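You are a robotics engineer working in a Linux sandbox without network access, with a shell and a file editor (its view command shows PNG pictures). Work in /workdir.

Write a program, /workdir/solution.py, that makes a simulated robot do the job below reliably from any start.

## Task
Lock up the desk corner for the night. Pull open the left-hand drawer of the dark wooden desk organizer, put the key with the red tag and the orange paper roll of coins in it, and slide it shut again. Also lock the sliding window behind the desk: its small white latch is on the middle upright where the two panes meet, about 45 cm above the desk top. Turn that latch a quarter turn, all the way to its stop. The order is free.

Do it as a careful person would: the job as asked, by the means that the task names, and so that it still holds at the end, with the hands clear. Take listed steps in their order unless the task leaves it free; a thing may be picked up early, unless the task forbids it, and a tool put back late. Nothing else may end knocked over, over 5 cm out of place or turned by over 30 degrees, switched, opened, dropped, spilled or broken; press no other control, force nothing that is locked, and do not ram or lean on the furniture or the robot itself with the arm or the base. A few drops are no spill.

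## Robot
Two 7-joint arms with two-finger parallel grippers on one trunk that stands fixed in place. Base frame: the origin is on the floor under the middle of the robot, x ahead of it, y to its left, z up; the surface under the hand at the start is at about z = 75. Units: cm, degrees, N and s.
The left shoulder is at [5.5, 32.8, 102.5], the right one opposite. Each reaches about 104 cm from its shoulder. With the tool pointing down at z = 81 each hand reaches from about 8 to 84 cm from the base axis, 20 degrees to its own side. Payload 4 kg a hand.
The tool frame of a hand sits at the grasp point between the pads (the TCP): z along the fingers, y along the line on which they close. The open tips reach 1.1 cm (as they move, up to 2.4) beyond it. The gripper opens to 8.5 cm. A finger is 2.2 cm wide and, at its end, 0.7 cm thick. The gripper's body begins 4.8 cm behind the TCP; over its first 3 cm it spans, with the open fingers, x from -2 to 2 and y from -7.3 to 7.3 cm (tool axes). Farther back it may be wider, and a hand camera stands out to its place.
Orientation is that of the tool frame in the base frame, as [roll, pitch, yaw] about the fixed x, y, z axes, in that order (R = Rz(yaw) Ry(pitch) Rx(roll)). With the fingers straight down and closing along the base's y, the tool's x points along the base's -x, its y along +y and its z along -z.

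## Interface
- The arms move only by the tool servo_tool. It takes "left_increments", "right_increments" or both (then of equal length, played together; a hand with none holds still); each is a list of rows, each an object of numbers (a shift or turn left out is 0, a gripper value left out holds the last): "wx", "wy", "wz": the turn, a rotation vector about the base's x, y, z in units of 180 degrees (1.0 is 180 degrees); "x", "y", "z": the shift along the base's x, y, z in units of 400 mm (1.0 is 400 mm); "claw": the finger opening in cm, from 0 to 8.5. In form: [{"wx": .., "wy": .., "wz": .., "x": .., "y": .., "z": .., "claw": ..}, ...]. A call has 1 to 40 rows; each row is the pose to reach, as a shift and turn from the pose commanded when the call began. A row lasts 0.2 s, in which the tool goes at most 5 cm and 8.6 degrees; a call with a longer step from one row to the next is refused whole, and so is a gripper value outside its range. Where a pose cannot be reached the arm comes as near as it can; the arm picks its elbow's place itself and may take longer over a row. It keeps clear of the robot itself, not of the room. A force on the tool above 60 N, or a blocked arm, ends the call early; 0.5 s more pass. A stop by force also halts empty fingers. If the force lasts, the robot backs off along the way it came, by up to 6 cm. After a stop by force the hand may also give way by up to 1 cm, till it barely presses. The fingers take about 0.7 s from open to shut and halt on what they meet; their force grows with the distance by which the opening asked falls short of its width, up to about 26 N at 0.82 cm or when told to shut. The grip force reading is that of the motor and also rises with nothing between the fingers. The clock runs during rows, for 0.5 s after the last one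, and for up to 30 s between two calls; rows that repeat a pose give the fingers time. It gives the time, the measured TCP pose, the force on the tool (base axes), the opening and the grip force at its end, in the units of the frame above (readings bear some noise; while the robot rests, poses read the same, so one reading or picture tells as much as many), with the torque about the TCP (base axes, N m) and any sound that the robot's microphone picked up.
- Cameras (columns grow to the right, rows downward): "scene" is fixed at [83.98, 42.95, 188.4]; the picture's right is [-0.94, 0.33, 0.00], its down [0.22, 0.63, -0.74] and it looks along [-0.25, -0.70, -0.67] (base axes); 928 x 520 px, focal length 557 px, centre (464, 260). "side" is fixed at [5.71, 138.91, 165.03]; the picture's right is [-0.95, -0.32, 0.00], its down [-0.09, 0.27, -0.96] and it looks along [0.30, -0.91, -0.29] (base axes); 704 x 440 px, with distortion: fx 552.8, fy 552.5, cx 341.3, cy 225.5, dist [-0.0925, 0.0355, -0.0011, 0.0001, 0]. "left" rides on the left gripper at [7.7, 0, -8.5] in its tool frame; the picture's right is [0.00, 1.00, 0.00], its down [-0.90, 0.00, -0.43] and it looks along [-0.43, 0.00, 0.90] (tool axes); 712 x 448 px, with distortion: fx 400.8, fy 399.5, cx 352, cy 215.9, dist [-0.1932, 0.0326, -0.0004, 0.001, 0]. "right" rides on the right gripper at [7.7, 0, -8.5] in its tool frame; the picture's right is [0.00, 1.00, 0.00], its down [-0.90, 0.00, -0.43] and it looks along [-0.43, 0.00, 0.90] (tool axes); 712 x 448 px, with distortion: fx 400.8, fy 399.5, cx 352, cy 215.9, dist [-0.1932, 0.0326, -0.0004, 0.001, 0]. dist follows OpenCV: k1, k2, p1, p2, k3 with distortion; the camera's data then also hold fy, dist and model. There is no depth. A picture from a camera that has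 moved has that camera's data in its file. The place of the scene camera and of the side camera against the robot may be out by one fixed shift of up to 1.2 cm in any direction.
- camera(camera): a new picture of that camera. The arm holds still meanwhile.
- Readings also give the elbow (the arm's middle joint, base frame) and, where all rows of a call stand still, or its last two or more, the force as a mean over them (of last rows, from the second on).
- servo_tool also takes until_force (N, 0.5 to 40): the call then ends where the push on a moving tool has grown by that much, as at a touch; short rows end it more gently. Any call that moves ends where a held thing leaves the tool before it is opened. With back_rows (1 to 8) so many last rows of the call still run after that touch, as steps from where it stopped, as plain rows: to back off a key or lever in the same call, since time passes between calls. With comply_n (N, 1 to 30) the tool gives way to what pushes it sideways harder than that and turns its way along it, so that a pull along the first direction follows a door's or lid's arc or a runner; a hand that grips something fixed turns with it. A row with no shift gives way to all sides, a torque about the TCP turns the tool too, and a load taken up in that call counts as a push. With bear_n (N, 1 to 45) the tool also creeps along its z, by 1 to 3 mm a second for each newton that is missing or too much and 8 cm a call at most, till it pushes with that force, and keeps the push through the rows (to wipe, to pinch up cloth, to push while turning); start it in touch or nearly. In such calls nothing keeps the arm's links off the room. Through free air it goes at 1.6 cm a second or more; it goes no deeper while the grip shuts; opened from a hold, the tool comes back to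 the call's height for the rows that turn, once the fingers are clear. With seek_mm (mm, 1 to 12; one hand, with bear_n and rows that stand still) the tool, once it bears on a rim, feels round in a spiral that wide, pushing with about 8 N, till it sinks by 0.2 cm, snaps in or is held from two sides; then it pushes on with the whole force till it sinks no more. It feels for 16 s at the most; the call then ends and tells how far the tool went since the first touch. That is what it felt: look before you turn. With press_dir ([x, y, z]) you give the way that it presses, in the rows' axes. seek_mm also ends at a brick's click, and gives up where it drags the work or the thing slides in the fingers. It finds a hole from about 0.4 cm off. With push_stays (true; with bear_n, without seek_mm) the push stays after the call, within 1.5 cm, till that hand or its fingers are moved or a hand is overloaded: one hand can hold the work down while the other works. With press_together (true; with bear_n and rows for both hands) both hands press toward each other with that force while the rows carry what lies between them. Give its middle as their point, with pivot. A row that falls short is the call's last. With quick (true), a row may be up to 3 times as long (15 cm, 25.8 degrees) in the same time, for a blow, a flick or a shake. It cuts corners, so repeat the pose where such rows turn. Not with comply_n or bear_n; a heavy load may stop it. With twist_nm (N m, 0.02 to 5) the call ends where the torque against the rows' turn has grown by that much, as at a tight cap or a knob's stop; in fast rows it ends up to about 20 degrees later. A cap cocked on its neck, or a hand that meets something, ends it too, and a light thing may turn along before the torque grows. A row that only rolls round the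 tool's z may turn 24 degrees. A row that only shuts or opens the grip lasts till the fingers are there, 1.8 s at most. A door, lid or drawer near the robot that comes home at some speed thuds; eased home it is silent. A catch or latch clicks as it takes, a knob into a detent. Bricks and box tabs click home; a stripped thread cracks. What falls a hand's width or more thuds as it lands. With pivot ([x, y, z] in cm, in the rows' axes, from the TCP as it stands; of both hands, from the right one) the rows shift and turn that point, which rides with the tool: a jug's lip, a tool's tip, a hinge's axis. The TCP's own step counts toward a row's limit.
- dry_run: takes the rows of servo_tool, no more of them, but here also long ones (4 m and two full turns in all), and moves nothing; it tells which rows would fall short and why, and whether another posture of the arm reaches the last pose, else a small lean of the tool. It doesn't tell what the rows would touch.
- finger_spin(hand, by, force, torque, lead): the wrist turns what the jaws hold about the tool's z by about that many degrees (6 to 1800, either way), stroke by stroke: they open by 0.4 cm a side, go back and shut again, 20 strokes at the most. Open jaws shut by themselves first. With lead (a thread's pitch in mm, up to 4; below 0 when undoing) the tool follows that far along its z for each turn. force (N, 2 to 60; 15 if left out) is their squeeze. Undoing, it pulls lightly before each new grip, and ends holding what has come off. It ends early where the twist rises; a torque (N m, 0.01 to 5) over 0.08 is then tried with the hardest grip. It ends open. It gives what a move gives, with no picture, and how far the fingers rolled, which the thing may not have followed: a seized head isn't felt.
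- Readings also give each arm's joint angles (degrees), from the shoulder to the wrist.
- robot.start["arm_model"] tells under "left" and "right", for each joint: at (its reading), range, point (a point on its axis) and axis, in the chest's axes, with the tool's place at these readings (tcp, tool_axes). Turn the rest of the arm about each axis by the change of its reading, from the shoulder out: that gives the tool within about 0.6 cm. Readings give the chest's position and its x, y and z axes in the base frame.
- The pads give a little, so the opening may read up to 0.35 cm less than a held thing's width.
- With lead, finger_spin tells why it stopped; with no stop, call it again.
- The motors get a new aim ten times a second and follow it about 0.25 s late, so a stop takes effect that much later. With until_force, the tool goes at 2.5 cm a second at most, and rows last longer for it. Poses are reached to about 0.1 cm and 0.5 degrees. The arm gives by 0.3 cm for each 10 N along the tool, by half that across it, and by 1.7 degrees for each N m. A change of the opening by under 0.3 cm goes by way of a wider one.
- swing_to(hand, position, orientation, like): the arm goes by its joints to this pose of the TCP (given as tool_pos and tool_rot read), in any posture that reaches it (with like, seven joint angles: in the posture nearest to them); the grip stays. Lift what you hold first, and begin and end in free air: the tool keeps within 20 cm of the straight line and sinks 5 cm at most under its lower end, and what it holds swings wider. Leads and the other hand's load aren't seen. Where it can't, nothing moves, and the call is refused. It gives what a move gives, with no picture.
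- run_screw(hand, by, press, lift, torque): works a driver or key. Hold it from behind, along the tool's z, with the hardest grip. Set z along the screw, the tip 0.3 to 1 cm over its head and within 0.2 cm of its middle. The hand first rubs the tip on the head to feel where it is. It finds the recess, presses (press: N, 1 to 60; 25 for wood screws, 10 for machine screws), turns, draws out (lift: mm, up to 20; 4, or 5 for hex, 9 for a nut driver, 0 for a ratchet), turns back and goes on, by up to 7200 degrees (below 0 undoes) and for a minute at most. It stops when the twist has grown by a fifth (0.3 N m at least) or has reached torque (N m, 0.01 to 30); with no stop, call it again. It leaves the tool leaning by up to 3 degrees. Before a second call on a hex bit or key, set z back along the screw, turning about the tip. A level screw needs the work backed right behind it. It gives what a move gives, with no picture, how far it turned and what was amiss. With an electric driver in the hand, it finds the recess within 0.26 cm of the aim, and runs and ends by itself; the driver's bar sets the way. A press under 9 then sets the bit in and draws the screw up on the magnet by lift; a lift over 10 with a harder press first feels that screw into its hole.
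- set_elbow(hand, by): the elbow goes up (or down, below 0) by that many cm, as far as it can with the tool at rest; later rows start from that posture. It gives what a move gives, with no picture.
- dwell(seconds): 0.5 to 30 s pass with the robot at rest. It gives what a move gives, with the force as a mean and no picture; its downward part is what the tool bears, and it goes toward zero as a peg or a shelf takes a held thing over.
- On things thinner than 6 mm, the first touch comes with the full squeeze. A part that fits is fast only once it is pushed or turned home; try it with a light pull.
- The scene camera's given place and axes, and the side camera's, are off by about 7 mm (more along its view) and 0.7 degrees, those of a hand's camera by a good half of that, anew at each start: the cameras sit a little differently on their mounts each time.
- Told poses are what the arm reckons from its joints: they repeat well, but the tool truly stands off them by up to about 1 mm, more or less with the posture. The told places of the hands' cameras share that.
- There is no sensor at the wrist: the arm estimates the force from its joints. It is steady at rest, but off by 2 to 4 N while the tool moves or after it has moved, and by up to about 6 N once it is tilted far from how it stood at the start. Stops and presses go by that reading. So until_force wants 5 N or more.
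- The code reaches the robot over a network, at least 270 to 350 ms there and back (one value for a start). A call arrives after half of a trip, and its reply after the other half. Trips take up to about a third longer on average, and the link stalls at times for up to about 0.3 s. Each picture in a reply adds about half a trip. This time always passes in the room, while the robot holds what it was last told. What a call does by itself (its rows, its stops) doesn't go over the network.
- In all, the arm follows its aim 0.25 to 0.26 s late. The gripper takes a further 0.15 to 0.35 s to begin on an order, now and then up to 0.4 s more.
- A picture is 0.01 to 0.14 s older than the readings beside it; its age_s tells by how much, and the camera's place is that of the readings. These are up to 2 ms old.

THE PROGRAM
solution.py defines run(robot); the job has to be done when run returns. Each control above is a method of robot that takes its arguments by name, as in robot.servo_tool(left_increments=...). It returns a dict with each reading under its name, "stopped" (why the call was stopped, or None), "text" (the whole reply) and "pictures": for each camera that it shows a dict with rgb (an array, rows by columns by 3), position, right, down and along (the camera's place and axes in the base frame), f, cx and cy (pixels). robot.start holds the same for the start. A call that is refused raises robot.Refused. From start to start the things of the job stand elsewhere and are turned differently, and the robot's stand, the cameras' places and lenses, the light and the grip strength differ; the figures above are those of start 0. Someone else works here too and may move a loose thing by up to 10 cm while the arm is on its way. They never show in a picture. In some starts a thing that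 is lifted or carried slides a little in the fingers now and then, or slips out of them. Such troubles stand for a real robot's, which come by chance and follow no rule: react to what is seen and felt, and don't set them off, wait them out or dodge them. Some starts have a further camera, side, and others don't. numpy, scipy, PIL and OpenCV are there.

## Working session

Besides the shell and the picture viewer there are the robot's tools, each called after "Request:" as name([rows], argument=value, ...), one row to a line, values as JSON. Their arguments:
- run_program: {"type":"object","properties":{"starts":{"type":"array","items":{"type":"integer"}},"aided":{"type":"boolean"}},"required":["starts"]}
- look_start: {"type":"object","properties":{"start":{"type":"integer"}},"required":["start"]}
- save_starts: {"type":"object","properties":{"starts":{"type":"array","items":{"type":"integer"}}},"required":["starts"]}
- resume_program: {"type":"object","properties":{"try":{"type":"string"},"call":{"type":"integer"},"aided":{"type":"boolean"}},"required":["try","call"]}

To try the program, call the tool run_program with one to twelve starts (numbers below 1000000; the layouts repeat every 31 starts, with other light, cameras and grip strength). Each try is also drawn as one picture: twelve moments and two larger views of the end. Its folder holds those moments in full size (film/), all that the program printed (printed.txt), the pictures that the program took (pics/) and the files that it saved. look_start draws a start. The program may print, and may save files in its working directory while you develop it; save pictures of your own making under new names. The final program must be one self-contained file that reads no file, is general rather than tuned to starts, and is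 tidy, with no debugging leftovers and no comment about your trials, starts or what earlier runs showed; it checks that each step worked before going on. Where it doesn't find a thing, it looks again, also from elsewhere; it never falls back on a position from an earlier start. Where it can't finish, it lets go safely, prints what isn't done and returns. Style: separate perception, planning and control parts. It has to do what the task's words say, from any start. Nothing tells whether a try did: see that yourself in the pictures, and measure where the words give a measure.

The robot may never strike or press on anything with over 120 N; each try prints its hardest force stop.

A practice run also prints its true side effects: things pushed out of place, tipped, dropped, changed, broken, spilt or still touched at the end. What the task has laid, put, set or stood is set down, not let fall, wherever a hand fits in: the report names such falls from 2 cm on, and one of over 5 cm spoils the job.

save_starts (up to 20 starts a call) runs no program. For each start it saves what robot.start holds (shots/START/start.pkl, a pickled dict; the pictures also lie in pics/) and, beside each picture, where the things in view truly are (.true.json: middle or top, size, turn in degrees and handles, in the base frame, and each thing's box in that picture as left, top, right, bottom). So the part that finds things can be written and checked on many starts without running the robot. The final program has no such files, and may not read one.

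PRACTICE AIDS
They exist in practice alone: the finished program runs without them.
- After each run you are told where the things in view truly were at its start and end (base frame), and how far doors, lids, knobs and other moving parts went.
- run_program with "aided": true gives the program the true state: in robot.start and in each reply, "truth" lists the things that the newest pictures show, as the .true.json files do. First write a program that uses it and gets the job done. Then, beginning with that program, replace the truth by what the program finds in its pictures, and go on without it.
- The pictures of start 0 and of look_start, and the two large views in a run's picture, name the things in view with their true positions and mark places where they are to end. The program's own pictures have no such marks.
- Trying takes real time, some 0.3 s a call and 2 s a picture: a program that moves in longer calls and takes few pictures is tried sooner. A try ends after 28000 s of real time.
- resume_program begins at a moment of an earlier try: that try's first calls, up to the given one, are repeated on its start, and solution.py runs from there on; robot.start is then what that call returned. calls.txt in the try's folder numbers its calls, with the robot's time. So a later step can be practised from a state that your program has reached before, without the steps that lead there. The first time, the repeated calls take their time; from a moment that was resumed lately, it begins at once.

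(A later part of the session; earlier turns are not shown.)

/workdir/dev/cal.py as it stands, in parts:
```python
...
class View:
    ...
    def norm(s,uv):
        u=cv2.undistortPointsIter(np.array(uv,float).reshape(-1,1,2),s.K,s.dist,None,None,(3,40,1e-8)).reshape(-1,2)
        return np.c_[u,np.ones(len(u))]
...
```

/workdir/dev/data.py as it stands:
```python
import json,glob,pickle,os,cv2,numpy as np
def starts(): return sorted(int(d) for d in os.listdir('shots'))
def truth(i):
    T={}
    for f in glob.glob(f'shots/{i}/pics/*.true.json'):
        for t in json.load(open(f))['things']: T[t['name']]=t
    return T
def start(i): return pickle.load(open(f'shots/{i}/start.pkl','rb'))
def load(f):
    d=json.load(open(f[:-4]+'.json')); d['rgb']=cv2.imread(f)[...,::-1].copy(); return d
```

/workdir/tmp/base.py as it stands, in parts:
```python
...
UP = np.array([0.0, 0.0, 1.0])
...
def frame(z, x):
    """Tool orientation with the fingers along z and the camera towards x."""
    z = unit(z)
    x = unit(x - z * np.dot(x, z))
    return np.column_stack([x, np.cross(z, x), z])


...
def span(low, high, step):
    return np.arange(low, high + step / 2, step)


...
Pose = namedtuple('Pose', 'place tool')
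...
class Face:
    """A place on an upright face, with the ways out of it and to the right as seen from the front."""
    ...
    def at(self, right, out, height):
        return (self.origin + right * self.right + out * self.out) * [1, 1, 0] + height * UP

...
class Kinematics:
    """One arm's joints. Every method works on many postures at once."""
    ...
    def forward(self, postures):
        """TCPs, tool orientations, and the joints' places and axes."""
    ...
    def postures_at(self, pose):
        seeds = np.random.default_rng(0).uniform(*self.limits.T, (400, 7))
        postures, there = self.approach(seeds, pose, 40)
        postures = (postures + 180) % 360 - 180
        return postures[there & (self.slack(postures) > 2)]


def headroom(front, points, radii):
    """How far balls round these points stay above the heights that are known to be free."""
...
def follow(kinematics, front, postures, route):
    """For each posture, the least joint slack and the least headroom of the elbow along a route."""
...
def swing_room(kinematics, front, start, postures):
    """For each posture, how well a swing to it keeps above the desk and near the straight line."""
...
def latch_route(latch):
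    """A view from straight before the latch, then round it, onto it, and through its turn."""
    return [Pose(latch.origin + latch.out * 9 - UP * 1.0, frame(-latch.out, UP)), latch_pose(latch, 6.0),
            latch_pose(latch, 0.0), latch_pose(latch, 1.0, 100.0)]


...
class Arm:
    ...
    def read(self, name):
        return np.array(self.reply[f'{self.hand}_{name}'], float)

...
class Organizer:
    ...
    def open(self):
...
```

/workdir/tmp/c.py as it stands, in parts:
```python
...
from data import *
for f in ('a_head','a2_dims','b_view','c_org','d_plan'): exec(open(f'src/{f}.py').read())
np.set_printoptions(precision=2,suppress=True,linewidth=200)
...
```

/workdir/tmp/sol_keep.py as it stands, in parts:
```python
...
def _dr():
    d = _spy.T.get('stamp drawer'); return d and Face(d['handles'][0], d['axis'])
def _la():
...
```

```bash
cd /workdir && cat > tmp/l.py <<'EOF'
import sys,time; sys.path.insert(0,'.'); sys.path.insert(0,'dev')
from data import *
for f in ('a_head','a2_dims','b_view','c_org','d_plan'): exec(open(f'src/{f}.py').read())
np.set_printoptions(precision=0,suppress=True,linewidth=200)
def parts(K,front,start,postures):
    first, last = K.forward(start[None])[0], K.forward(postures)[0]
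    R=[]
    for share in span(0.05, 0.95, 0.05):
        tcp, tool, joints, _ = K.forward(start + (postures - start) * share)
        p = np.stack([tcp, tcp - 11 * tool[:, :, 2], joints[:, 5], joints[:, 3]], 1)
        R.append([headroom(front, p, np.array([4.0, 9.0, 6.0, 7.0])),np.linalg.norm(tcp - first - (last - first) * share, axis=1),np.minimum(first[:, 2], last[:, 2]) - tcp[:, 2]])
    R=np.array(R); return np.stack([R[:,0].min(0),R[:,1].max(0),R[:,2].max(0)],1)
for i,q in ((2,[-103,-26,-102,78,-10,83,129]),(1,[-101,-31,-91,78,-18,84,138]),(4,[83,19,75,82,-2,81,124])):
  q=np.array(q,float)
  s=start(i); T=truth(i); d=T['stamp drawer']; F=Face(d['handles'][0],d['axis']); K=Kinematics(s,'right')
  ov=lambda r,o: Pose(F.at(r,o,125),frame(-F.out,UP))
  L=Face(F.at(24,-60,120),F.out); route=[ov(8,-24),ov(24,-24)]+latch_route(L)
  for st in (route[0].place,F.at(14,-10,128)):
    pose=Pose(st,route[0].tool); P=K.postures_at(pose); sl,ro=follow(K,F,P,[pose]+route); pr=parts(K,F,q,P)
    score = (3 * np.minimum(sl, 20) + 3 * np.minimum(ro, 15) + 6 * np.minimum(swing_room(K, F, q, P), 2)- 0.08 * np.abs(P - q).sum(1))
    print(i,len(P))
    for j in np.argsort(-score)[:4]: print('  ',P[j],round(sl[j]),round(ro[j]),pr[j],round(score[j]))
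    print('  feasible:')
    for j in [j for j in np.argsort(-score) if sl[j]>15 and ro[j]>3][:4]: print('  ',P[j],round(sl[j]),round(ro[j]),pr[j],round(score[j]))
EOF
python3 tmp/l.py; grep -n "swing" runs/011_start*/printed.txt | cut -c1-200
```

```text
2 332
   [-126.  -67.  -82.   75.   -9.   26.  -58.] 2 15 [ 4.  4. -0.] 37
   [-126.  -64.  -86.   75.    3.   25.  -66.] 2 16 [ 4.  4. -0.] 35
   [-126.  -64.  -87.   75.    3.   25.  -67.] 2 16 [ 4.  4. -0.] 35
   [-126.  -63.  -88.   75.    7.   25.  -69.] 2 16 [ 4.  4. -0.] 35
  feasible:
   [  53.   47.   63.   78. -119.  -38.   74.] 38 22 [ 2. 27. -4.] 22
   [  53.   47.   63.   78. -118.  -38.   74.] 38 22 [ 2. 27. -4.] 21
   [  53.   47.   63.   78. -118.  -39.   74.] 38 22 [ 2. 27. -4.] 21
   [  52.   46.   61.   78. -116.  -40.   73.] 38 22 [ 2. 27. -4.] 21
2 230
   [  81.   40.   79.   95. -119.  -44.   75.] 24 14 [ 3. 23. -4.] 37
   [-103.  -64.  -73.   92.   -2.   28.  -57.] 2 15 [15.  7.  0.] 37
   [-103.  -62.  -74.   92.    2.   28.  -61.] 2 16 [15.  7.  0.] 36
   [-103.  -62.  -75.   92.    5.   28.  -63.] 2 16 [15.  6.  0.] 36
  feasible:
   [  81.   40.   79.   95. -119.  -44.   75.] 24 14 [ 3. 23. -4.] 37
   [  82.   42.   82.   95. -122.  -42.   76.] 17 16 [ 2. 23. -4.] 33
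   [  79.   36.   72.   95. -112.  -49.   71.] 38 22 [ 7. 24. -4.] 33
   [  78.   34.   69.   95. -110.  -51.   70.] 38 22 [ 7. 25. -4.] 30
1 298
   [  58.   46.   72.   88. -114.  -31.   68.] 31 22 [ 0. 24. -4.] 36
   [  58.   45.   71.   88. -113.  -31.   67.] 31 22 [ 1. 24. -4.] 35
   [  56.   43.   67.   88. -109.  -34.   65.] 31 22 [ 2. 25. -4.] 33
   [  56.   43.   67.   88. -108.  -34.   65.] 31 22 [ 2. 25. -4.] 33
  feasible:
   [  58.   46.   72.   88. -114.  -31.   68.] 31 22 [ 0. 24. -4.] 36
   [  58.   45.   71.   88. -113.  -31.   67.] 31 22 [ 1. 24. -4.] 35
   [  56.   43.   67.   88. -109.  -34.   65.] 31 22 [ 2. 25. -4.] 33
   [  56.   43.   67.   88. -108.  -34.   65.] 31 22 [ 2. 25. -4.] 33
1 221
   [  87.   33.   81.  104. -108.  -46.   67.] 31 22 [ 5. 23. -4.] 40
   [  84.   29.   74.  104. -103.  -52.   64.] 31 23 [ 8. 24. -4.] 32
   [  84.   29.   74.  104. -103.  -52.   64.] 31 23 [ 8. 24. -4.] 32
   [  84.   28.   72.  104. -102.  -53.   64.] 31 23 [ 8. 25. -4.] 31
  feasible:
   [  87.   33.   81.  104. -108.  -46.   67.] 31 22 [ 5. 23. -4.] 40
   [  84.   29.   74.  104. -103.  -52.   64.] 31 23 [ 8. 24. -4.] 32
   [  84.   29.   74.  104. -103.  -52.   64.] 31 23 [ 8. 24. -4.] 32
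   [  84.   28.   72.  104. -102.  -53.   64.] 31 23 [ 8. 25. -4.] 31
4 274
   [ 63.  57. 101. 105.   8.   1. -63.] 19 21 [2. 7. 1.] 85
   [ 63.  57. 101. 105.  10.   1. -64.] 19 21 [2. 7. 1.] 84
   [ 63.  56. 101. 105.  14.   1. -69.] 19 21 [3. 7. 1.] 84
   [ 63.  39.  81. 105. -85. -24.  42.] 19 24 [ 4. 21.  2.] 83
  feasible:
   [ 63.  57. 101. 105.   8.   1. -63.] 19 21 [2. 7. 1.] 85
   [ 63.  57. 101. 105.  10.   1. -64.] 19 21 [2. 7. 1.] 84
   [ 63.  56. 101. 105.  14.   1. -69.] 19 21 [3. 7. 1.] 84
   [ 63.  39.  81. 105. -85. -24.  42.] 19 24 [ 4. 21.  2.] 83
4 240
   [ 90.  56. 121. 119.  -3.   8. -43.] 19 22 [14. 10.  2.] 86
   [ 90.  57. 121. 119.  -4.   8. -41.] 19 22 [14. 10.  2.] 86
   [ 90.  57. 121. 119.  -7.   8. -39.] 19 22 [14. 10.  3.] 86
   [ 90.  56. 121. 119.  -1.   8. -44.] 19 22 [14. 10.  2.] 86
  feasible:
   [ 90.  56. 121. 119.  -3.   8. -43.] 19 22 [14. 10.  2.] 86
   [ 90.  57. 121. 119.  -4.   8. -41.] 19 22 [14. 10.  2.] 86
   [ 90.  57. 121. 119.  -7.   8. -39.] 19 22 [14. 10.  3.] 86
   [ 90.  56. 121. 119.  -1.   8. -44.] 19 22 [14. 10.  2.] 86
runs/011_start1/printed.txt:1:1 swing locate/prepare/swing t18 r [ 13.51   8.3  114.05] w 8.51 F [0.3, -0.9, -0.5] q [-113  -29 -100   73  -22   93  141] ez 139 
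runs/011_start1/printed.txt:87:70 swing locate/prepare/swing t165 r [  8.   -24.07 125.  ] w 8.48 F [5.3, -0.9, -2.3] q [  56   42   65   88 -106  -35   63] ez 133 
runs/011_start2/printed.txt:1:1 swing locate/prepare/swing t18 r [ 18.59   8.19 114.01] w 8.53 F [-0.4, 0.6, 0.7] q [-113  -29 -100   73  -22   93  138] ez 139 
runs/011_start2/printed.txt:100:80 swing locate/prepare/swing t192 r [  8.14 -23.57 125.  ] w 8.53 F [-1.7, 1.1, -1.5] q [-129  -49 -114   75   56   36 -102] ez 129 
runs/011_start3/printed.txt:1:1 swing locate/prepare/swing t15 r [  3.37   9.44 114.05] w 8.52 F [-0.9, -0.3, 1.8] q [-76 -13 -30  99   0  85 135] ez 143 
runs/011_start3/printed.txt:90:72 swing locate/prepare/swing t162 r [  7.81 -23.73 125.02] w 8.48 F [-1.5, -1.9, -0.9] q [-162  -22  -82  126  -21  -31   -4] ez 141 
runs/011_start4/printed.txt:1:1 swing locate/prepare/swing t5 r [  7.47   9.16 114.01] w 8.53 F [-1.1, -0.7, 1.5] q [ 79  15  74  83  -6  86 130] ez 143 
runs/011_start4/printed.txt:111:83 swing locate/prepare/swing t160 r [  7.77 -23.82 124.97] w 8.53 F [0.0, -2.7, -0.8] q [ 65  46  90 106 -84 -14  37] ez 131 
```

```bash
cd /workdir && for s in 1 2 3 4; do echo == $s; grep -E "open/feel|open/grip|find_knob|shut/feel| open t|lock/feel" runs/011_start$s/printed.txt | cut -c1-190; done
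```

```text
== 1
    find_knob (array([ 0.21,  0.11, 78.9 ]), 0.36)
    find_knob (array([ 0.16, -0.01, 78.9 ]), 0.36)
10 servo open/feel t33 r [ 0.12  0.79 80.36] w 3.05 F [-0.7, -0.6, -0.3] q [-126  -63 -118   82  -44   53  142] ez 121 stopped in row 15 (right hand): TOUCH
11 servo open t34 r [ 0.08  1.04 80.35] w 3.05 F [2.1, 0.1, 0.5] q [-126  -63 -118   82  -44   53  142] ez 121 
12 servo open/grip t35 r [ 0.11  0.97 80.36] w 1.2 F [1.8, -2.2, -0.3] q [-125  -63 -118   82  -44   53  142] ez 121 
13 servo open t40 r [ 0.14 11.91 80.39] w 1.2 F [4.0, 0.1, -0.4] q [-112  -62 -116   87  -43   54  132] ez 121 
    find_knob (array([ 0.16,  0.04, 78.9 ]), 0.36)
62 servo shut/feel t143 r [ 0.19  1.98 80.25] w 2.97 F [-0.5, -0.7, 1.2] q [-126  -60 -125   83  -36   49  136] ez 123 
63 servo shut/feel t147 r [ 0.1   0.77 80.25] w 3.0 F [-6.2, 5.3, -1.1] q [-128  -60 -125   82  -36   50  137] ez 123 
    find_knob (array([ 0.16,  0.05, 78.9 ]), 0.36)
82 servo lock/feel t184 r [ 25.77 -58.92 121.97] w 3.05 F [3.2, -1.7, -3.0] q [-14  48  18  60 -58 -22 -48] ez 131 stopped in row 22 (right hand): TOUCH
== 2
    find_knob (array([ 0.04,  0.35, 78.9 ]), -0.39)
    find_knob (array([-0.06,  0.35, 78.9 ]), -0.39)
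10 servo open/feel t34 r [-0.09  0.85 80.24] w 3.0 F [-1.5, 1.6, -0.7] q [-128  -68 -117   68  -44   61  134] ez 118 stopped in row 16 (right hand): TOUCH
11 servo open t35 r [-0.1   1.08 80.26] w 3.0 F [0.0, 1.2, 0.4] q [-128  -68 -117   69  -44   61  134] ez 118 
12 servo open/grip t37 r [ 0.02  1.05 80.29] w 1.19 F [-1.6, -0.3, 0.5] q [-128  -68 -117   69  -44   61  134] ez 118 
13 servo open t42 r [ 0.01 11.8  80.27] w 1.19 F [-2.3, -4.0, 0.1] q [-115  -67 -116   74  -43   62  126] ez 119 
    find_knob (array([-0.01,  0.41, 78.9 ]), -0.39)
72 servo shut/feel t165 r [-0.12  2.34 80.29] w 2.97 F [-1.6, 0.9, -1.1] q [-128  -64 -124   70  -36   58  129] ez 120 
73 servo shut/feel t170 r [-0.12  0.84 80.32] w 2.97 F [-4.8, 3.9, 0.5] q [-130  -64 -125   69  -36   57  131] ez 120  heard: thud
    find_knob (array([-0.06,  0.35, 78.9 ]), -0.39)
== 3
    find_knob (array([ 0.13,  0.55, 78.9 ]), 0.47)
    find_knob (array([ 0.04,  0.36, 78.9 ]), 0.47)
10 servo open/feel t31 r [-0.3   0.81 80.3 ] w 3.0 F [-0.3, 0.4, 0.0] q [-48  34 -22 128  65  39  62] ez 138 stopped in row 15 (right hand): TOUCH
11 servo open t32 r [-0.27  1.02 80.31] w 3.0 F [-0.5, -0.7, -0.5] q [-48  34 -22 129  65  39  61] ez 138 
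12 servo open/grip t33 r [-0.31  1.01 80.33] w 1.44 F [0.3, -0.3, 0.3] q [-48  33 -22 129  65  38  60] ez 138 
13 servo open t38 r [-0.28 11.86 80.33] w 1.44 F [2.2, -1.5, 0.2] q [-32  32 -26 136  61  40  42] ez 138 
    find_knob (array([ 0.05,  0.37, 78.9 ]), 0.47)
64 servo shut/feel t142 r [-0.33  2.29 80.28] w 2.96 F [-0.2, 1.5, -0.6] q [-44  32 -18 130  63  36  62] ez 138 
65 servo shut/feel t147 r [-0.26  0.8  80.32] w 2.96 F [-1.0, 3.8, 1.3] q [-45  33 -18 129  63  36  64] ez 138 
    find_knob (array([ 0.09,  0.35, 78.9 ]), 0.47)
84 servo lock/feel t180 r [ 25.09 -58.92 122.29] w 2.96 F [-3.6, 0.1, 0.8] q [-124   56  -67   73  -24  -29  -17] ez 126 stopped in row 17 (right hand): TOUCH
85 servo lock/feel t182 r [ 25.13 -58.92 122.3 ] w 2.96 F [-3.2, 0.5, 0.4] q [-124   56  -67   73  -24  -29  -17] ez 126 stopped in row 3 (right hand): TOUCH
== 4
    find_knob (array([ 0.28,  0.38, 78.9 ]), 1.11)
    find_knob (array([ 0.18,  0.39, 78.9 ]), 1.11)
10 servo open/feel t20 r [ 0.21  1.   80.18] w 3.05 F [-2.6, 1.2, 0.7] q [ 54  48  49 106 -32  32 142] ez 130 stopped in row 14 (right hand): TOUCH
11 servo open t21 r [ 0.17  1.18 80.33] w 3.05 F [-2.0, 0.0, -0.1] q [ 54  48  49 106 -32  32 142] ez 130 
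12 servo open/grip t23 r [ 0.06  1.2  80.3 ] w 1.19 F [-0.1, 1.7, 0.3] q [ 54  48  49 106 -32  32 142] ez 130 
13 servo open t28 r [ 0.12 11.99 80.3 ] w 1.19 F [4.6, 3.0, 0.3] q [ 71  48  53 111 -32  34 130] ez 130 
    find_knob (array([ 0.15,  0.35, 78.9 ]), 1.11)
75 servo shut/feel t141 r [ 0.2   2.46 80.26] w 3.0 F [-3.3, 0.4, -0.3] q [ 55  47  47 107 -28  31 137] ez 131 
76 servo shut/feel t146 r [ 0.17  0.96 80.28] w 3.0 F [-8.6, 5.0, 1.6] q [ 52  47  46 105 -28  32 139] ez 131  heard: thud
    find_knob (array([ 0.18,  0.39, 78.9 ]), 1.11)
97 servo lock/feel t181 r [ 25.05 -58.82 122.01] w 3.05 F [-1.8, -3.2, -0.6] q [-24  43  12  69 -31 -22 -70] ez 133 stopped in row 21 (right hand): TOUCH
```

```bash
cd /workdir && ls -la . src dev tmp && cat build.sh && wc -l src/*.py dev/debug.py
```

```text
.:
total 112
drwxr-xr-x  9 agent agent  4096 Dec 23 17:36 .
drwxr-xr-x 22 root  root   4096 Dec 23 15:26 ..
-rwxr-xr-x  1 agent agent   260 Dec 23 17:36 build.sh
-rw-r--r--  1 agent agent   627 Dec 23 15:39 crops.py
drwxr-xr-x  2 agent agent  4096 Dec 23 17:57 dev
-rw-r--r--  1 agent agent   783 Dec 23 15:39 mont.py
drwxr-xr-x  2 agent agent  4096 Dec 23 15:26 pics
drwxr-xr-x 18 agent agent  4096 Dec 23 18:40 runs
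drwxr-xr-x 62 agent agent  4096 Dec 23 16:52 shots
-rw-r--r--  1 agent agent 59444 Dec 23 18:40 solution.py
drwxr-xr-x  2 agent agent  4096 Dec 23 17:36 src
drwxr-xr-x  3 agent agent  4096 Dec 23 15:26 start0
-rw-r--r--  1 agent agent   808 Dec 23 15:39 summ.py
drwxr-xr-x  2 agent agent  4096 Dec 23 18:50 tmp

dev:
total 112
drwxr-xr-x 2 agent agent 4096 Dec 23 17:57 .
drwxr-xr-x 9 agent agent 4096 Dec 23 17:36 ..
-rw-r--r-- 1 agent agent 6039 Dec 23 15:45 base.py
-rw-r--r-- 1 agent agent 3070 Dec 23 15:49 cal.py
-rw-r--r-- 1 agent agent 1855 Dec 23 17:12 colstat.py
-rw-r--r-- 1 agent agent  431 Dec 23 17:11 data.py
-rw-r--r-- 1 agent agent 3389 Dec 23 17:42 debug.py
-rw-r--r-- 1 agent agent  702 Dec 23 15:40 e1.py
-rw-r--r-- 1 agent agent  963 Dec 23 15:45 e2.py
-rw-r--r-- 1 agent agent 1953 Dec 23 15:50 e3.py
-rw-r--r-- 1 agent agent  422 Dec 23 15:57 e4.py
-rw-r--r-- 1 agent agent  825 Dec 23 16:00 e5.py
-rw-r--r-- 1 agent agent  445 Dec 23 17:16 f1.py
-rw-r--r-- 1 agent agent  676 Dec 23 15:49 g1.py
-rw-r--r-- 1 agent agent  571 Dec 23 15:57 g2.py
-rw-r--r-- 1 agent agent  410 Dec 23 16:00 g3.py
-rw-r--r-- 1 agent agent 1307 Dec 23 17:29 g4.py
-rw-r--r-- 1 agent agent  586 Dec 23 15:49 geo.py
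-rw-r--r-- 1 agent agent 1363 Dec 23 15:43 ikt.py
-rw-r--r-- 1 agent agent 1303 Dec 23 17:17 t_cal.py
-rw-r--r-- 1 agent agent 3659 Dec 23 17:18 t_cal2.py
-rw-r--r-- 1 agent agent 1973 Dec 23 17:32 t_det.py
-rw-r--r-- 1 agent agent 1883 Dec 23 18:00 t_key.py
-rw-r--r-- 1 agent agent  892 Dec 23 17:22 t_org.py
-rw-r--r-- 1 agent agent  774 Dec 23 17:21 t_org2.py
-rw-r--r-- 1 agent agent 1182 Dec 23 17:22 t_org3.py
-rw-r--r-- 1 agent agent 1179 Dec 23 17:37 t_plan.py

src:
total 76
drwxr-xr-x 2 agent agent  4096 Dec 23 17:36 .
drwxr-xr-x 9 agent agent  4096 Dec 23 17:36 ..
-rw-r--r-- 1 agent agent  1509 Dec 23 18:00 a2_dims.py
-rw-r--r-- 1 agent agent  2177 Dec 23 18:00 a_head.py
-rw-r--r-- 1 agent agent  6597 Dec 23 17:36 b_view.py
-rw-r--r-- 1 agent agent 11896 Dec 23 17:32 c_org.py
-rw-r--r-- 1 agent agent 13285 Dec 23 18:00 d_plan.py
-rw-r--r-- 1 agent agent 21821 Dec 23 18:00 e_ctl.py

tmp:
total 5340
drwxr-xr-x 2 agent agent    4096 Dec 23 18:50 .
drwxr-xr-x 9 agent agent    4096 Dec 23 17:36 ..
-rw-r--r-- 1 agent agent 1532702 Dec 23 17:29 a.png
-rw-r--r-- 1 agent agent 3181642 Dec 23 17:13 b.png
-rw-r--r-- 1 agent agent   57682 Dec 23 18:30 base.py
-rw-r--r-- 1 agent agent     899 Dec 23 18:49 c.py
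-rw-r--r-- 1 agent agent    1012 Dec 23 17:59 k.py
-rw-r--r-- 1 agent agent    1758 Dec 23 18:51 l.py
-rw-r--r-- 1 agent agent  605098 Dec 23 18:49 m1.png
-rw-r--r-- 1 agent agent   60674 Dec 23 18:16 sol_keep.py
#!/bin/bash
cd /workdir
cat src/a_head.py src/a2_dims.py src/b_view.py src/c_org.py src/d_plan.py src/e_ctl.py > solution.py
[ "$1" = final ] || cat dev/debug.py >> solution.py
python3 -c "import ast;ast.parse(open('solution.py').read())" && wc -l solution.py
   34 src/a2_dims.py
   76 src/a_head.py
  122 src/b_view.py
  238 src/c_org.py
  249 src/d_plan.py
  475 src/e_ctl.py
   57 dev/debug.py
 1251 total
```

```bash
cd /workdir && cat src/a_head.py src/a2_dims.py src/b_view.py
```

```text
"""Lock up the desk corner: key and coin roll into the left drawer, drawer shut, window latched.

The file has four parts: geometry, perception, planning and control. Units are cm, degrees and N.
"""
import warnings
from collections import namedtuple
from itertools import combinations, product

import cv2
import numpy as np
from scipy import ndimage
from scipy.optimize import minimize
from scipy.spatial.transform import Rotation

# ======================================================================================
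# Geometry
# ======================================================================================

UP = np.array([0.0, 0.0, 1.0])
OPEN = 8.5
CAMERA_PLACE, CAMERA_SIGHT = np.array([7.7, 0.0, -8.5]), np.array([-0.43, 0.0, 0.9])


def unit(v):
    v = np.asarray(v, float)
    return v / np.linalg.norm(v)


def level(v):
    """The horizontal unit vector along v."""
    return unit([v[0], v[1], 0.0])


def heading(degrees):
    return np.array([np.cos(np.radians(degrees)), np.sin(np.radians(degrees)), 0.0])


def rotation(turn):
    """The matrix of a rotation vector in degrees."""
    return Rotation.from_rotvec(np.radians(turn)).as_matrix()


def spin(axis, degrees):
    return rotation(unit(axis) * degrees)


def turn_between(start, end):
    """Rotation vector, in degrees, that takes one orientation to another."""
    return np.degrees(Rotation.from_matrix(end @ start.T).as_rotvec())


def frame(z, x):
    """Tool orientation with the fingers along z and the camera towards x."""
    z = unit(z)
    x = unit(x - z * np.dot(x, z))
    return np.column_stack([x, np.cross(z, x), z])


def from_angles(angles):
    return Rotation.from_euler('xyz', angles, degrees=True).as_matrix()


def to_angles(orientation):
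    with warnings.catch_warnings():
        warnings.simplefilter('ignore')
        return Rotation.from_matrix(orientation).as_euler('xyz', degrees=True)


def tip_reach(opening):
    """How far the finger tips stand beyond the TCP: they swing forward as they close."""
    return 2.4 - 0.93 * (5.7 - np.sqrt(5.7 ** 2 - (opening / 2 - 0.5) ** 2))


def span(low, high, step):
    return np.arange(low, high + step / 2, step)


# The organizer. "Right" and "out" count from the tip of the shut left drawer's knob, as seen from the front.
DESK_HEIGHT, FLOOR_HEIGHT, KNOB_HEIGHT, LABEL_HEIGHT = 75.0, 76.6, 78.9, 80.95
WALL_HEIGHT, TOP_HEIGHT, RIM_HEIGHT = 82.5, 84.0, 84.7
TOP_LENGTH, TOP_DEPTH, LEFT_END = 63.5, 19.0, -15.5
TOP_EDGE, LABEL_OUT, FRONT_OUT, INSIDE_OUT = -0.65, -0.9, -1.05, -2.8
DRAWER_HALF, DRAWER_TRAVEL = 12.9, 11.0
# The key's two ends, from the middle of its tag.
KEY_BLADE, KEY_RING = 5.7, 4.1
# Heights that clear what stands on the organizer, and behind or beside it.
CLEAR_OF_TOP, CLEAR_OF_DESK = 94.0, 112.0
# The window's latch: a paddle that points left from the middle of the upright while it is open.
LATCH_HEIGHT, UPRIGHT_WIDTH = DESK_HEIGHT + 45, 4.2
PADDLE_STANDOFF, PADDLE_THICKNESS, PADDLE_DEPTH = 1.45, 0.9, 1.6

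Pose = namedtuple('Pose', 'place tool')
Sighting = namedtuple('Sighting', 'middle axis ground')


class Face:
    """A place on an upright face, with the ways out of it and to the right as seen from the front."""

    def __init__(self, origin, out):
        self.origin, self.out = np.asarray(origin, float), level(out)
        self.right = np.cross(UP, self.out)

    def at(self, right, out, height):
        return (self.origin + right * self.right + out * self.out) * [1, 1, 0] + height * UP

    def measure(self, points):
        """Right, out and height of points."""
        offsets = points - self.origin
        return offsets @ self.right, offsets @ self.out, points[..., 2]


# ======================================================================================
# Perception
# ======================================================================================

class View:
    """A picture with its camera model. `shift` corrects the camera's place, in its own axes."""

    def __init__(self, picture, shift=(0.0, 0.0, 0.0)):
        self.rgb = np.asarray(picture['rgb'], np.float32)
        self.focal = np.array([picture['f'], picture.get('fy', picture['f'])], float)
        self.centre = np.array([picture['cx'], picture['cy']], float)
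        self.lens = np.array(picture.get('dist', np.zeros(5)), float)
        axes = np.column_stack([picture['right'], picture['down'], picture['along']])
        self.axes = Rotation.from_matrix(axes).as_matrix()
        self.place = np.array(picture['position'], float) + self.axes @ np.asarray(shift, float)
        self.size = np.array(self.rgb.shape[1::-1])
        self.valid = np.ones(self.rgb.shape[:2], np.float32)

    def pixels(self, local):
        """Pixels of points given in the camera's axes; far outside where they can't be seen."""
        depth = np.maximum(local[..., 2], 1e-3)
        x, y = local[..., 0] / depth, local[..., 1] / depth
        square = x * x + y * y
        k1, k2, p1, p2, k3 = self.lens
        gain = 1 + square * (k1 + square * (k2 + square * k3))
        u = x * gain + 2 * p1 * x * y + p2 * (square + 2 * x * x)
        v = y * gain + p1 * (square + 2 * y * y) + 2 * p2 * x * y
        pixels = np.stack([u, v], -1) * self.focal + self.centre
        return np.where((square < 3.0)[..., None], pixels, -1e4)

    def project(self, points):
        return self.pixels((np.asarray(points, float) - self.place) @ self.axes)

    def sample(self, points):
        """Colours at a grid of points in the room, and which of them are in sight."""
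        pixels = self.project(points).astype(np.float32)
        colours = cv2.remap(self.rgb, pixels, None, cv2.INTER_LINEAR)
        return colours, cv2.remap(self.valid, pixels, None, cv2.INTER_LINEAR) > 0.99

    def plane(self, origin, across, down, columns, rows):
        """The picture as it lies on a plane."""
        return self.sample(origin + columns[None, :, None] * across + rows[:, None, None] * down)

    def slide(self, point, onto, normal):
        """Where the line of sight through a point meets a plane."""
        ray = point - self.place
        return self.place + ray * np.dot(onto - self.place, normal) / np.dot(ray, normal)

    def hide_fingers(self, tcp, tool, opening):
        """Marks the pixels that the hand's own fingers cover."""
        half, tip = opening / 2, tip_reach(opening)
        pad = [(x, half + y, z) for x in (-1.15, 1.15) for y in (-0.05, 0.8) for z in (tip + 0.05, tip - 4)]
        pad += [(x, half + 1.4, z) for x in (-0.9, 0.9) for z in (tip - 1.0, tip - 4)]
        link = [(x, y, z) for x in (-2, 2)
                for y, z in ((half + 0.5, tip - 3.6), (half + 3.4, tip - 4), (0.3, -6), (6.5, -6))]
        for side in (-1, 1):
            for corners in (pad, link):
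                points = tcp + (np.array(corners) * [1, side, 1]) @ tool.T
                local = (points - self.place) @ self.axes
                local[:, :2] = np.clip(local[:, :2], -1.2 * local[:, 2:], 1.2 * local[:, 2:])
                cv2.fillConvexPoly(self.valid, cv2.convexHull(self.pixels(local).astype(np.int32)), 0)


def pad_edges(opening):
    """Points on the edges of both finger pads that the hand's camera sees, with the edges' directions."""
    half, tip = opening / 2, tip_reach(opening)
    inner, outer, back, front = half + 0.17, half + 0.7, tip - 3.7, tip - 0.25
    edges = [((1.08, outer, back + 0.3), (1.08, outer, front - 0.2)),
             ((1.08, inner, back + 0.3), (1.08, inner, front - 0.2)),
             ((1.08, inner + 0.1, front), (1.08, outer - 0.1, front)),
             ((1.08, inner + 0.1, back), (1.08, outer - 0.1, back)),
             ((-1.08, half, back + 0.8), (-1.08, half, front - 0.5)),
             ((-0.6, half, tip), (0.7, half, tip))]
    steps = np.linspace(0, 1, 7)[:, None]
    points, directions = [], []
    for side in (-1, 1):
        for a, b in np.array(edges) * [1, side, 1]:
            points.append(a + (b - a) * steps)
            directions.append(np.tile(unit(b - a), (len(steps), 1)))
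    return np.vstack(points), np.vstack(directions)


def camera_shift(pictures, tcp, tool, opening):
    """How far the hand's camera sits from its told place, from where it sees the finger pads.

    The pictures are taken with the same opening; tcp and tool belong to the first of them."""
    view = View(pictures[0])
    points, directions = pad_edges(opening)
    local = (tcp + points @ tool.T - view.place) @ view.axes
    along = view.pixels(local + 0.1 * directions @ tool.T @ view.axes) - view.pixels(local)
    normals = along[:, ::-1] * [1, -1] / np.linalg.norm(along, axis=1, keepdims=True)
    logs = [np.log(np.asarray(picture['rgb'], np.float32) + 25) for picture in pictures]

    def fit_at(blur):
        slopes = []
        for image in logs:
            image = cv2.GaussianBlur(image, (0, 0), blur)
            slopes.append(np.stack([cv2.Scharr(image, -1, 1, 0), cv2.Scharr(image, -1, 0, 1)], -1) * blur / 32)
        slopes = np.concatenate(slopes, 2)

        def fit(shifts):
            pixels = np.clip(view.pixels(local - shifts[:, None]), 0, view.size - 1.01)
            (u, v), (du, dv) = np.moveaxis(pixels.astype(int), -1, 0), np.moveaxis(pixels % 1, -1, 0)
            du, dv = du[..., None, None], dv[..., None, None]
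            slope = ((slopes[v, u] * (1 - du) + slopes[v, u + 1] * du) * (1 - dv)
                     + (slopes[v + 1, u] * (1 - du) + slopes[v + 1, u + 1] * du) * dv)
            across = np.abs(np.einsum('spcd,pd->spc', slope, normals))
            lengthwise = np.abs(np.einsum('spcd,pd->spc', slope, normals[:, ::-1] * [1, -1]))
            return (np.sqrt(across + 0.01) - np.sqrt(lengthwise + 0.01)).mean((1, 2))
        return fit

    coarse, fine = fit_at(2.0), fit_at(1.0)
    steps = span(-1.0, 1.0, 0.1)
    grid = np.stack(np.meshgrid(steps, steps, steps[::2]), -1).reshape(-1, 3)
    scores = np.concatenate([coarse(part) for part in np.array_split(grid, 10)])
    results = [minimize(lambda s: -fine(s[None])[0], seed, method='Nelder-Mead',
                        options=dict(initial_simplex=seed + 0.05 * np.eye(4, 3), xatol=0.003, fatol=1e-4))
               for seed in grid[np.argsort(-scores)[:5]]]
    best = min(results, key=lambda result: result.fun)
    return best.x
```

```bash
cd /workdir && cat src/c_org.py
```

```text
def ramp(value, low, high):
    """0 at `low`, 1 at `high`, straight in between."""
    return np.clip((value - low) / (high - low), 0.0, 1.0)


def shares(colours):
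    """The red level, green as a share of red, and blue as a share of green."""
    red, green, blue = np.moveaxis(colours, -1, 0)
    return red, green / (red + 1), blue / (green + 1)


def dark_wood(colours):
    red, green, blue = shares(colours)
    return (ramp(red, 12, 24) * ramp(red, 90, 65) * ramp(green, 0.3, 0.4) * ramp(green, 0.7, 0.6)
            * ramp(blue, 0.38, 0.52) * ramp(blue, 1.1, 0.9))


def desk_top(colours):
    red, green, blue = shares(colours)
    return (ramp(red, 75, 115) * ramp(green, 0.58, 0.66) * ramp(green, 0.92, 0.84)
            * ramp(blue, 0.38, 0.46) * ramp(blue, 0.85, 0.75))


def organizer_guesses(views, count=3):
    """Likeliest places of the left drawer's knob, best first.

    The organizer is a dark top with free desk before it and at its left end."""
    steps = span(-120.0, 120.0, 1.0)
    wood, desk = np.zeros((2, len(steps), len(steps)), np.float32)
    for view in views:
        colours, seen = view.plane(UP * TOP_HEIGHT, heading(0), heading(90), steps, steps)
        wood += seen * (dark_wood(colours) - 0.25)
        colours, seen = view.plane(UP * DESK_HEIGHT, heading(0), heading(90), steps, steps)
        desk += seen * (desk_top(colours) - 0.25)
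    x, y = np.meshgrid(*[span(-50.0, 50.0, 1.0)] * 2)
    found = []
    for angle in range(0, 360, 2):
        out = heading(angle)
        right, ahead = y * out[0] - x * out[1], x * out[0] + y * out[1]
        beyond = np.maximum.reduce([-right, ahead, -TOP_DEPTH - ahead])
        top = np.where(beyond < 0, 1.0, np.where(beyond < 5, -1.0, 0.0)) * (right < TOP_LENGTH / 2)
        free = ((right > -16) & (right < TOP_LENGTH / 2) & (ahead < 7) & (ahead > -TOP_DEPTH) & (beyond > 1))
        score = np.minimum(cv2.filter2D(wood, -1, top.astype(np.float32)),
                           cv2.filter2D(desk, -1, free.astype(np.float32)) * 2)
        faces_robot = steps[None, :] * out[0] + steps[:, None] * out[1] < -15
        _, best, _, (column, row) = cv2.minMaxLoc(score, faces_robot.astype(np.uint8))
        found.append((best, np.array([steps[column], steps[row], TOP_HEIGHT]), out))
    guesses = []
    for _, corner, out in sorted(found, key=lambda entry: -entry[0]):
        guess = Face(Face(corner, out).at(-LEFT_END, -TOP_EDGE, KNOB_HEIGHT), out)
        if all(np.linalg.norm(guess.origin - other.origin) > 12 or guess.out @ other.out < 0.8
               for other in guesses):
            guesses.append(guess)
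    return guesses[:count]


def brightness(colours):
    return np.log(colours.mean(-1) + 12)


def square_up(view, guess):
    """The guess, set square to the line on which the organizer's front meets the desk, or None."""
    rights, outs = span(-12.0, 36.0, 0.4), span(-8.0, 6.0, 0.1)
    best = (0.0, None)
    for angle in span(-16.0, 16.0, 0.25):
        face = Face(guess.origin, spin(UP, angle) @ guess.out)
        colours, seen = view.plane(face.at(0, 0, DESK_HEIGHT), face.right, face.out, rights, outs)
        pale = ramp(colours[..., 1], 45, 95)
        step = np.maximum(pale[6:] - pale[:-6], 0) * (seen[6:] & seen[:-6])
        profile = ndimage.uniform_filter1d(step.mean(1), 5)
        if profile.max() > best[0]:
            best = (profile.max(), Face(face.at(0, outs[profile.argmax() + 3] - FRONT_OUT, KNOB_HEIGHT), face.out))
    return best[1] if best[0] > 0.3 else None


def find_knob(view, guess, reach):
    """The knob near the guess, found by the white label in its black holder above it, or None."""
    step = 0.05
    x, z = np.meshgrid(span(-2.6, 2.6, step), span(-1.2, 2.2, step))
    pattern = np.full(x.shape, 0.3, np.float32)
    pattern[(np.abs(x) < 2.2) & (z > -1.1) & (z < 0.8) | (np.abs(x) < 0.6) & (z > 1.0)] = 0.0
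    pattern[(np.abs(x) < 1.73) & (np.abs(z) < 0.56)] = 1.0
    rights, downs = span(-reach - 2.6, reach + 2.6, step), span(-3.7, 4.7, step)
    label = guess.at(0, LABEL_OUT, LABEL_HEIGHT)
    colours, _ = view.plane(label, guess.right, -UP, rights, downs)
    match = cv2.matchTemplate(brightness(colours), cv2.GaussianBlur(pattern, (0, 0), 1.5), cv2.TM_CCOEFF_NORMED)
    _, score, _, (column, row) = cv2.minMaxLoc(match)
    if score < 0.6:
        return None
    label = view.slide(label + (rights[column] + 2.6) * guess.right - (downs[row] + 1.2) * UP, label, UP)
    return Face(Face(label, guess.out).at(0, -LABEL_OUT, KNOB_HEIGHT), guess.out)


def patches(view, around, reach, shade, gap, least, most):
    """Middles of the patches of a shade on the level plane round a point, with areas between two limits.

    Gaps in a patch are bridged up to the given width."""
    step = 0.1
    steps = span(-reach, reach, step)
    colours, seen = view.plane(around, heading(0), heading(90), steps, steps)
    mask = ((shade(cv2.GaussianBlur(colours, (0, 0), 0.7)) > 0.5) & seen).astype(np.uint8)
    mask = cv2.morphologyEx(mask, cv2.MORPH_OPEN, cv2.getStructuringElement(cv2.MORPH_CROSS, (3, 3)))
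    size = 2 * round(gap / step / 2) + 1
    mask = cv2.morphologyEx(mask, cv2.MORPH_CLOSE, cv2.getStructuringElement(cv2.MORPH_ELLIPSE, (size, size)))
    middles = []
    for outline in cv2.findContours(mask, cv2.RETR_EXTERNAL, cv2.CHAIN_APPROX_NONE)[0]:
        moments = cv2.moments(cv2.convexHull(outline))
        if least < moments['m00'] * step ** 2 < most:
            column, row = moments['m10'] / moments['m00'], moments['m01'] / moments['m00']
            middles.append(around + np.array([column * step - reach, row * step - reach, 0.0]))
    return middles


def band_orange(colours):
    red, green, blue = shares(colours)
    return ramp(red, 55, 85) * ramp(green, 0.18, 0.26) * ramp(green, 0.64, 0.54) * ramp(blue, 0.66, 0.54)


def tag_red(colours):
    red, green, blue = shares(colours)
    return ramp(red, 55, 85) * ramp(green, 0.46, 0.36) * ramp(blue, 0.3, 0.45)


def find_roll(view, around, reach):
    """Sightings of the coin roll on the level surface round a point: two orange bands on pale paper."""
    radius = 1.25
    bands = patches(view, around + UP * radius, reach, band_orange, 0.2, 0.6, 6.0)
    found = []
    for first, second in combinations(bands, 2):
        if not 4.3 < np.linalg.norm(second - first) < 5.7:
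            continue
        axis = unit(second - first)
        along = np.array([-1.3, -0.8, 0.0, 0.8, 1.3, -2.45, 2.45])
        colours, _ = view.plane((first + second) / 2, axis, np.cross(UP, axis), along, span(-0.6, 0.6, 0.2))
        red, green, _ = shares(np.percentile(colours, 65, axis=0))
        paler = green[:5].min() - green[5:].max()
        if paler > 0.12 and red[:5].min() > 0.65 * red[5:].mean():
            middle = (first + second) / 2
            sight = middle - view.place
            across = np.linalg.norm(sight - axis * (sight @ axis))
            middle = middle - axis * 0.75 * radius * (sight @ axis) / across
            found.append((paler, Sighting(middle, axis, around[2])))
    return [sighting for _, sighting in sorted(found, key=lambda entry: -entry[0])]


def find_key(view, around, reach):
    """Sightings of the key on the level surface round a point; the axis runs from the red tag to the blade."""
    circle = np.radians(span(70, 290, 20))
    blade = [np.column_stack([span(2.3, 5.0, 0.3), np.full(10, side)]) for side in (0.0, -0.8, 0.8)]
    ring = [np.column_stack([radius * np.cos(circle) - 2.85, radius * np.sin(circle)]) for radius in (1.12, 0.7, 1.55)]
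    axes = np.array([heading(angle) for angle in range(360)])
    found = []
    for middle in patches(view, around + UP * 0.4, reach, tag_red, 2.0, 5.5, 17.0):
        def stands_out(lines):
            means = []
            for line in lines:
                points = middle + line[:, :1] * axes[:, None] + line[:, 1:] * np.cross(UP, axes)[:, None]
                colours, seen = view.sample(points)
                means.append(np.where(seen[..., None], np.log(colours + 12), np.nan))
            sides = np.nan_to_num([np.abs(means[0] - other).mean(-1) for other in means[1:]])
            return np.sort(sides.min(0), axis=1)[:, :-2].mean(1)

        score = ndimage.gaussian_filter1d(stands_out(blade) + 0.5 * stands_out(ring), 2.0, mode='wrap')
        if score.max() > 0.15:
            found.append((score.max(), Sighting(middle, axes[score.argmax()], around[2])))
    return [sighting for _, sighting in sorted(found, key=lambda entry: -entry[0])]


def warmth(colours):
    """Near 1 on the window's frame in the room's light, near 0 on the cold light outside."""
    return ramp(np.log((colours[..., 0] + 5) / (colours[..., 2] + 5)), -0.25, 0.2)


def bar_filter(profile, width, flank):
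    """How much a stretch of this width stands above both of its flanks."""
    mean = ndimage.uniform_filter1d(profile, width)
    sides = ndimage.uniform_filter1d(profile, flank)
    offset = (width + flank) // 2
    return mean - np.maximum(np.roll(sides, offset), np.roll(sides, -offset))


def find_upright(views, before):
    """The window's middle upright somewhere behind a place: a pale bar between two panes in all views."""
    rights, heights = span(-70.0, 70.0, 0.2), span(LATCH_HEIGHT - 8, LATCH_HEIGHT + 10, 0.5)
    best = (0.4, None)
    for out in span(-90.0, -12.0, 0.5):
        scores = []
        for view in views:
            colours, seen = view.plane(before.at(0, out, 0), before.right, UP, rights, heights)
            profile = np.where(seen, warmth(colours), 1.0).mean(0)
            scores.append(bar_filter(profile, 21, 15) * (seen.mean(0) > 0.7))
        score = np.mean(scores, 0) * (np.min(scores, 0) > 0.3)
        if score.max() > best[0]:
            best = (score.max(), Face(before.at(rights[score.argmax()], out, LATCH_HEIGHT), before.out))
    return best[1]


def square_to_rail(view, upright):
    """The upright's place, facing the way in which the lower edge of the panes comes out level."""
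    rights, heights = span(-32.0, 32.0, 0.5), span(LATCH_HEIGHT - 24, LATCH_HEIGHT - 8, 0.1)

    def sharpness(face):
        colours, seen = view.plane(face.at(0, 0, 0), face.right, UP, rights, heights)
        light = brightness(colours)
        return np.sum(((light[2:] - light[:-2]) * (seen[2:] & seen[:-2])).mean(1) ** 2)

    return max((Face(upright.origin, spin(UP, angle) @ upright.out) for angle in span(-15.0, 15.0, 0.5)),
               key=sharpness)


def centre_on_upright(view, upright):
    """The upright's middle from its two edges, in a view from straight before it, or None."""
    step = 0.02
    rights = span(-5.0, 5.0, step)
    colours, seen = view.plane(upright.origin, upright.right, UP, rights, span(-9.0, 3.0, 0.25))
    tint = np.log((colours[..., 0] + 5) / (colours[..., 2] + 5))
    if seen.all(1).sum() < 12:
        return None
    slope = ndimage.gaussian_filter1d(np.median(tint[seen.all(1)], axis=0), 3, order=1)
    left, right = rights[slope.argmax()], rights[slope.argmin()]
    if not 0.75 < (right - left) / UPRIGHT_WIDTH < 1.3:
        return None
    return Face(upright.origin + upright.right * (left + right) / 2, upright.out)


def find_paddle(view, upright, reach):
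    """The upright's middle at the height at which the open latch sticks out to its left, or None."""
    step = 0.02
    ups = span(-reach - 2, reach + 2, step)
    origin = upright.origin + upright.out * PADDLE_STANDOFF
    colours, seen = view.plane(origin, upright.right, UP, span(-3.4, -2.7, 0.1), ups)
    sight = origin - view.place
    width = PADDLE_THICKNESS + PADDLE_DEPTH * abs(sight[2] / (sight @ upright.out))
    score = bar_filter(np.where(seen, warmth(colours), 0.0).mean(1), int(width / step), int(0.6 / step))
    score = ndimage.gaussian_filter1d(score, 3) * (np.abs(ups) < reach)
    return Face(upright.origin + UP * ups[score.argmax()], upright.out) if score.max() > 0.35 else None
```

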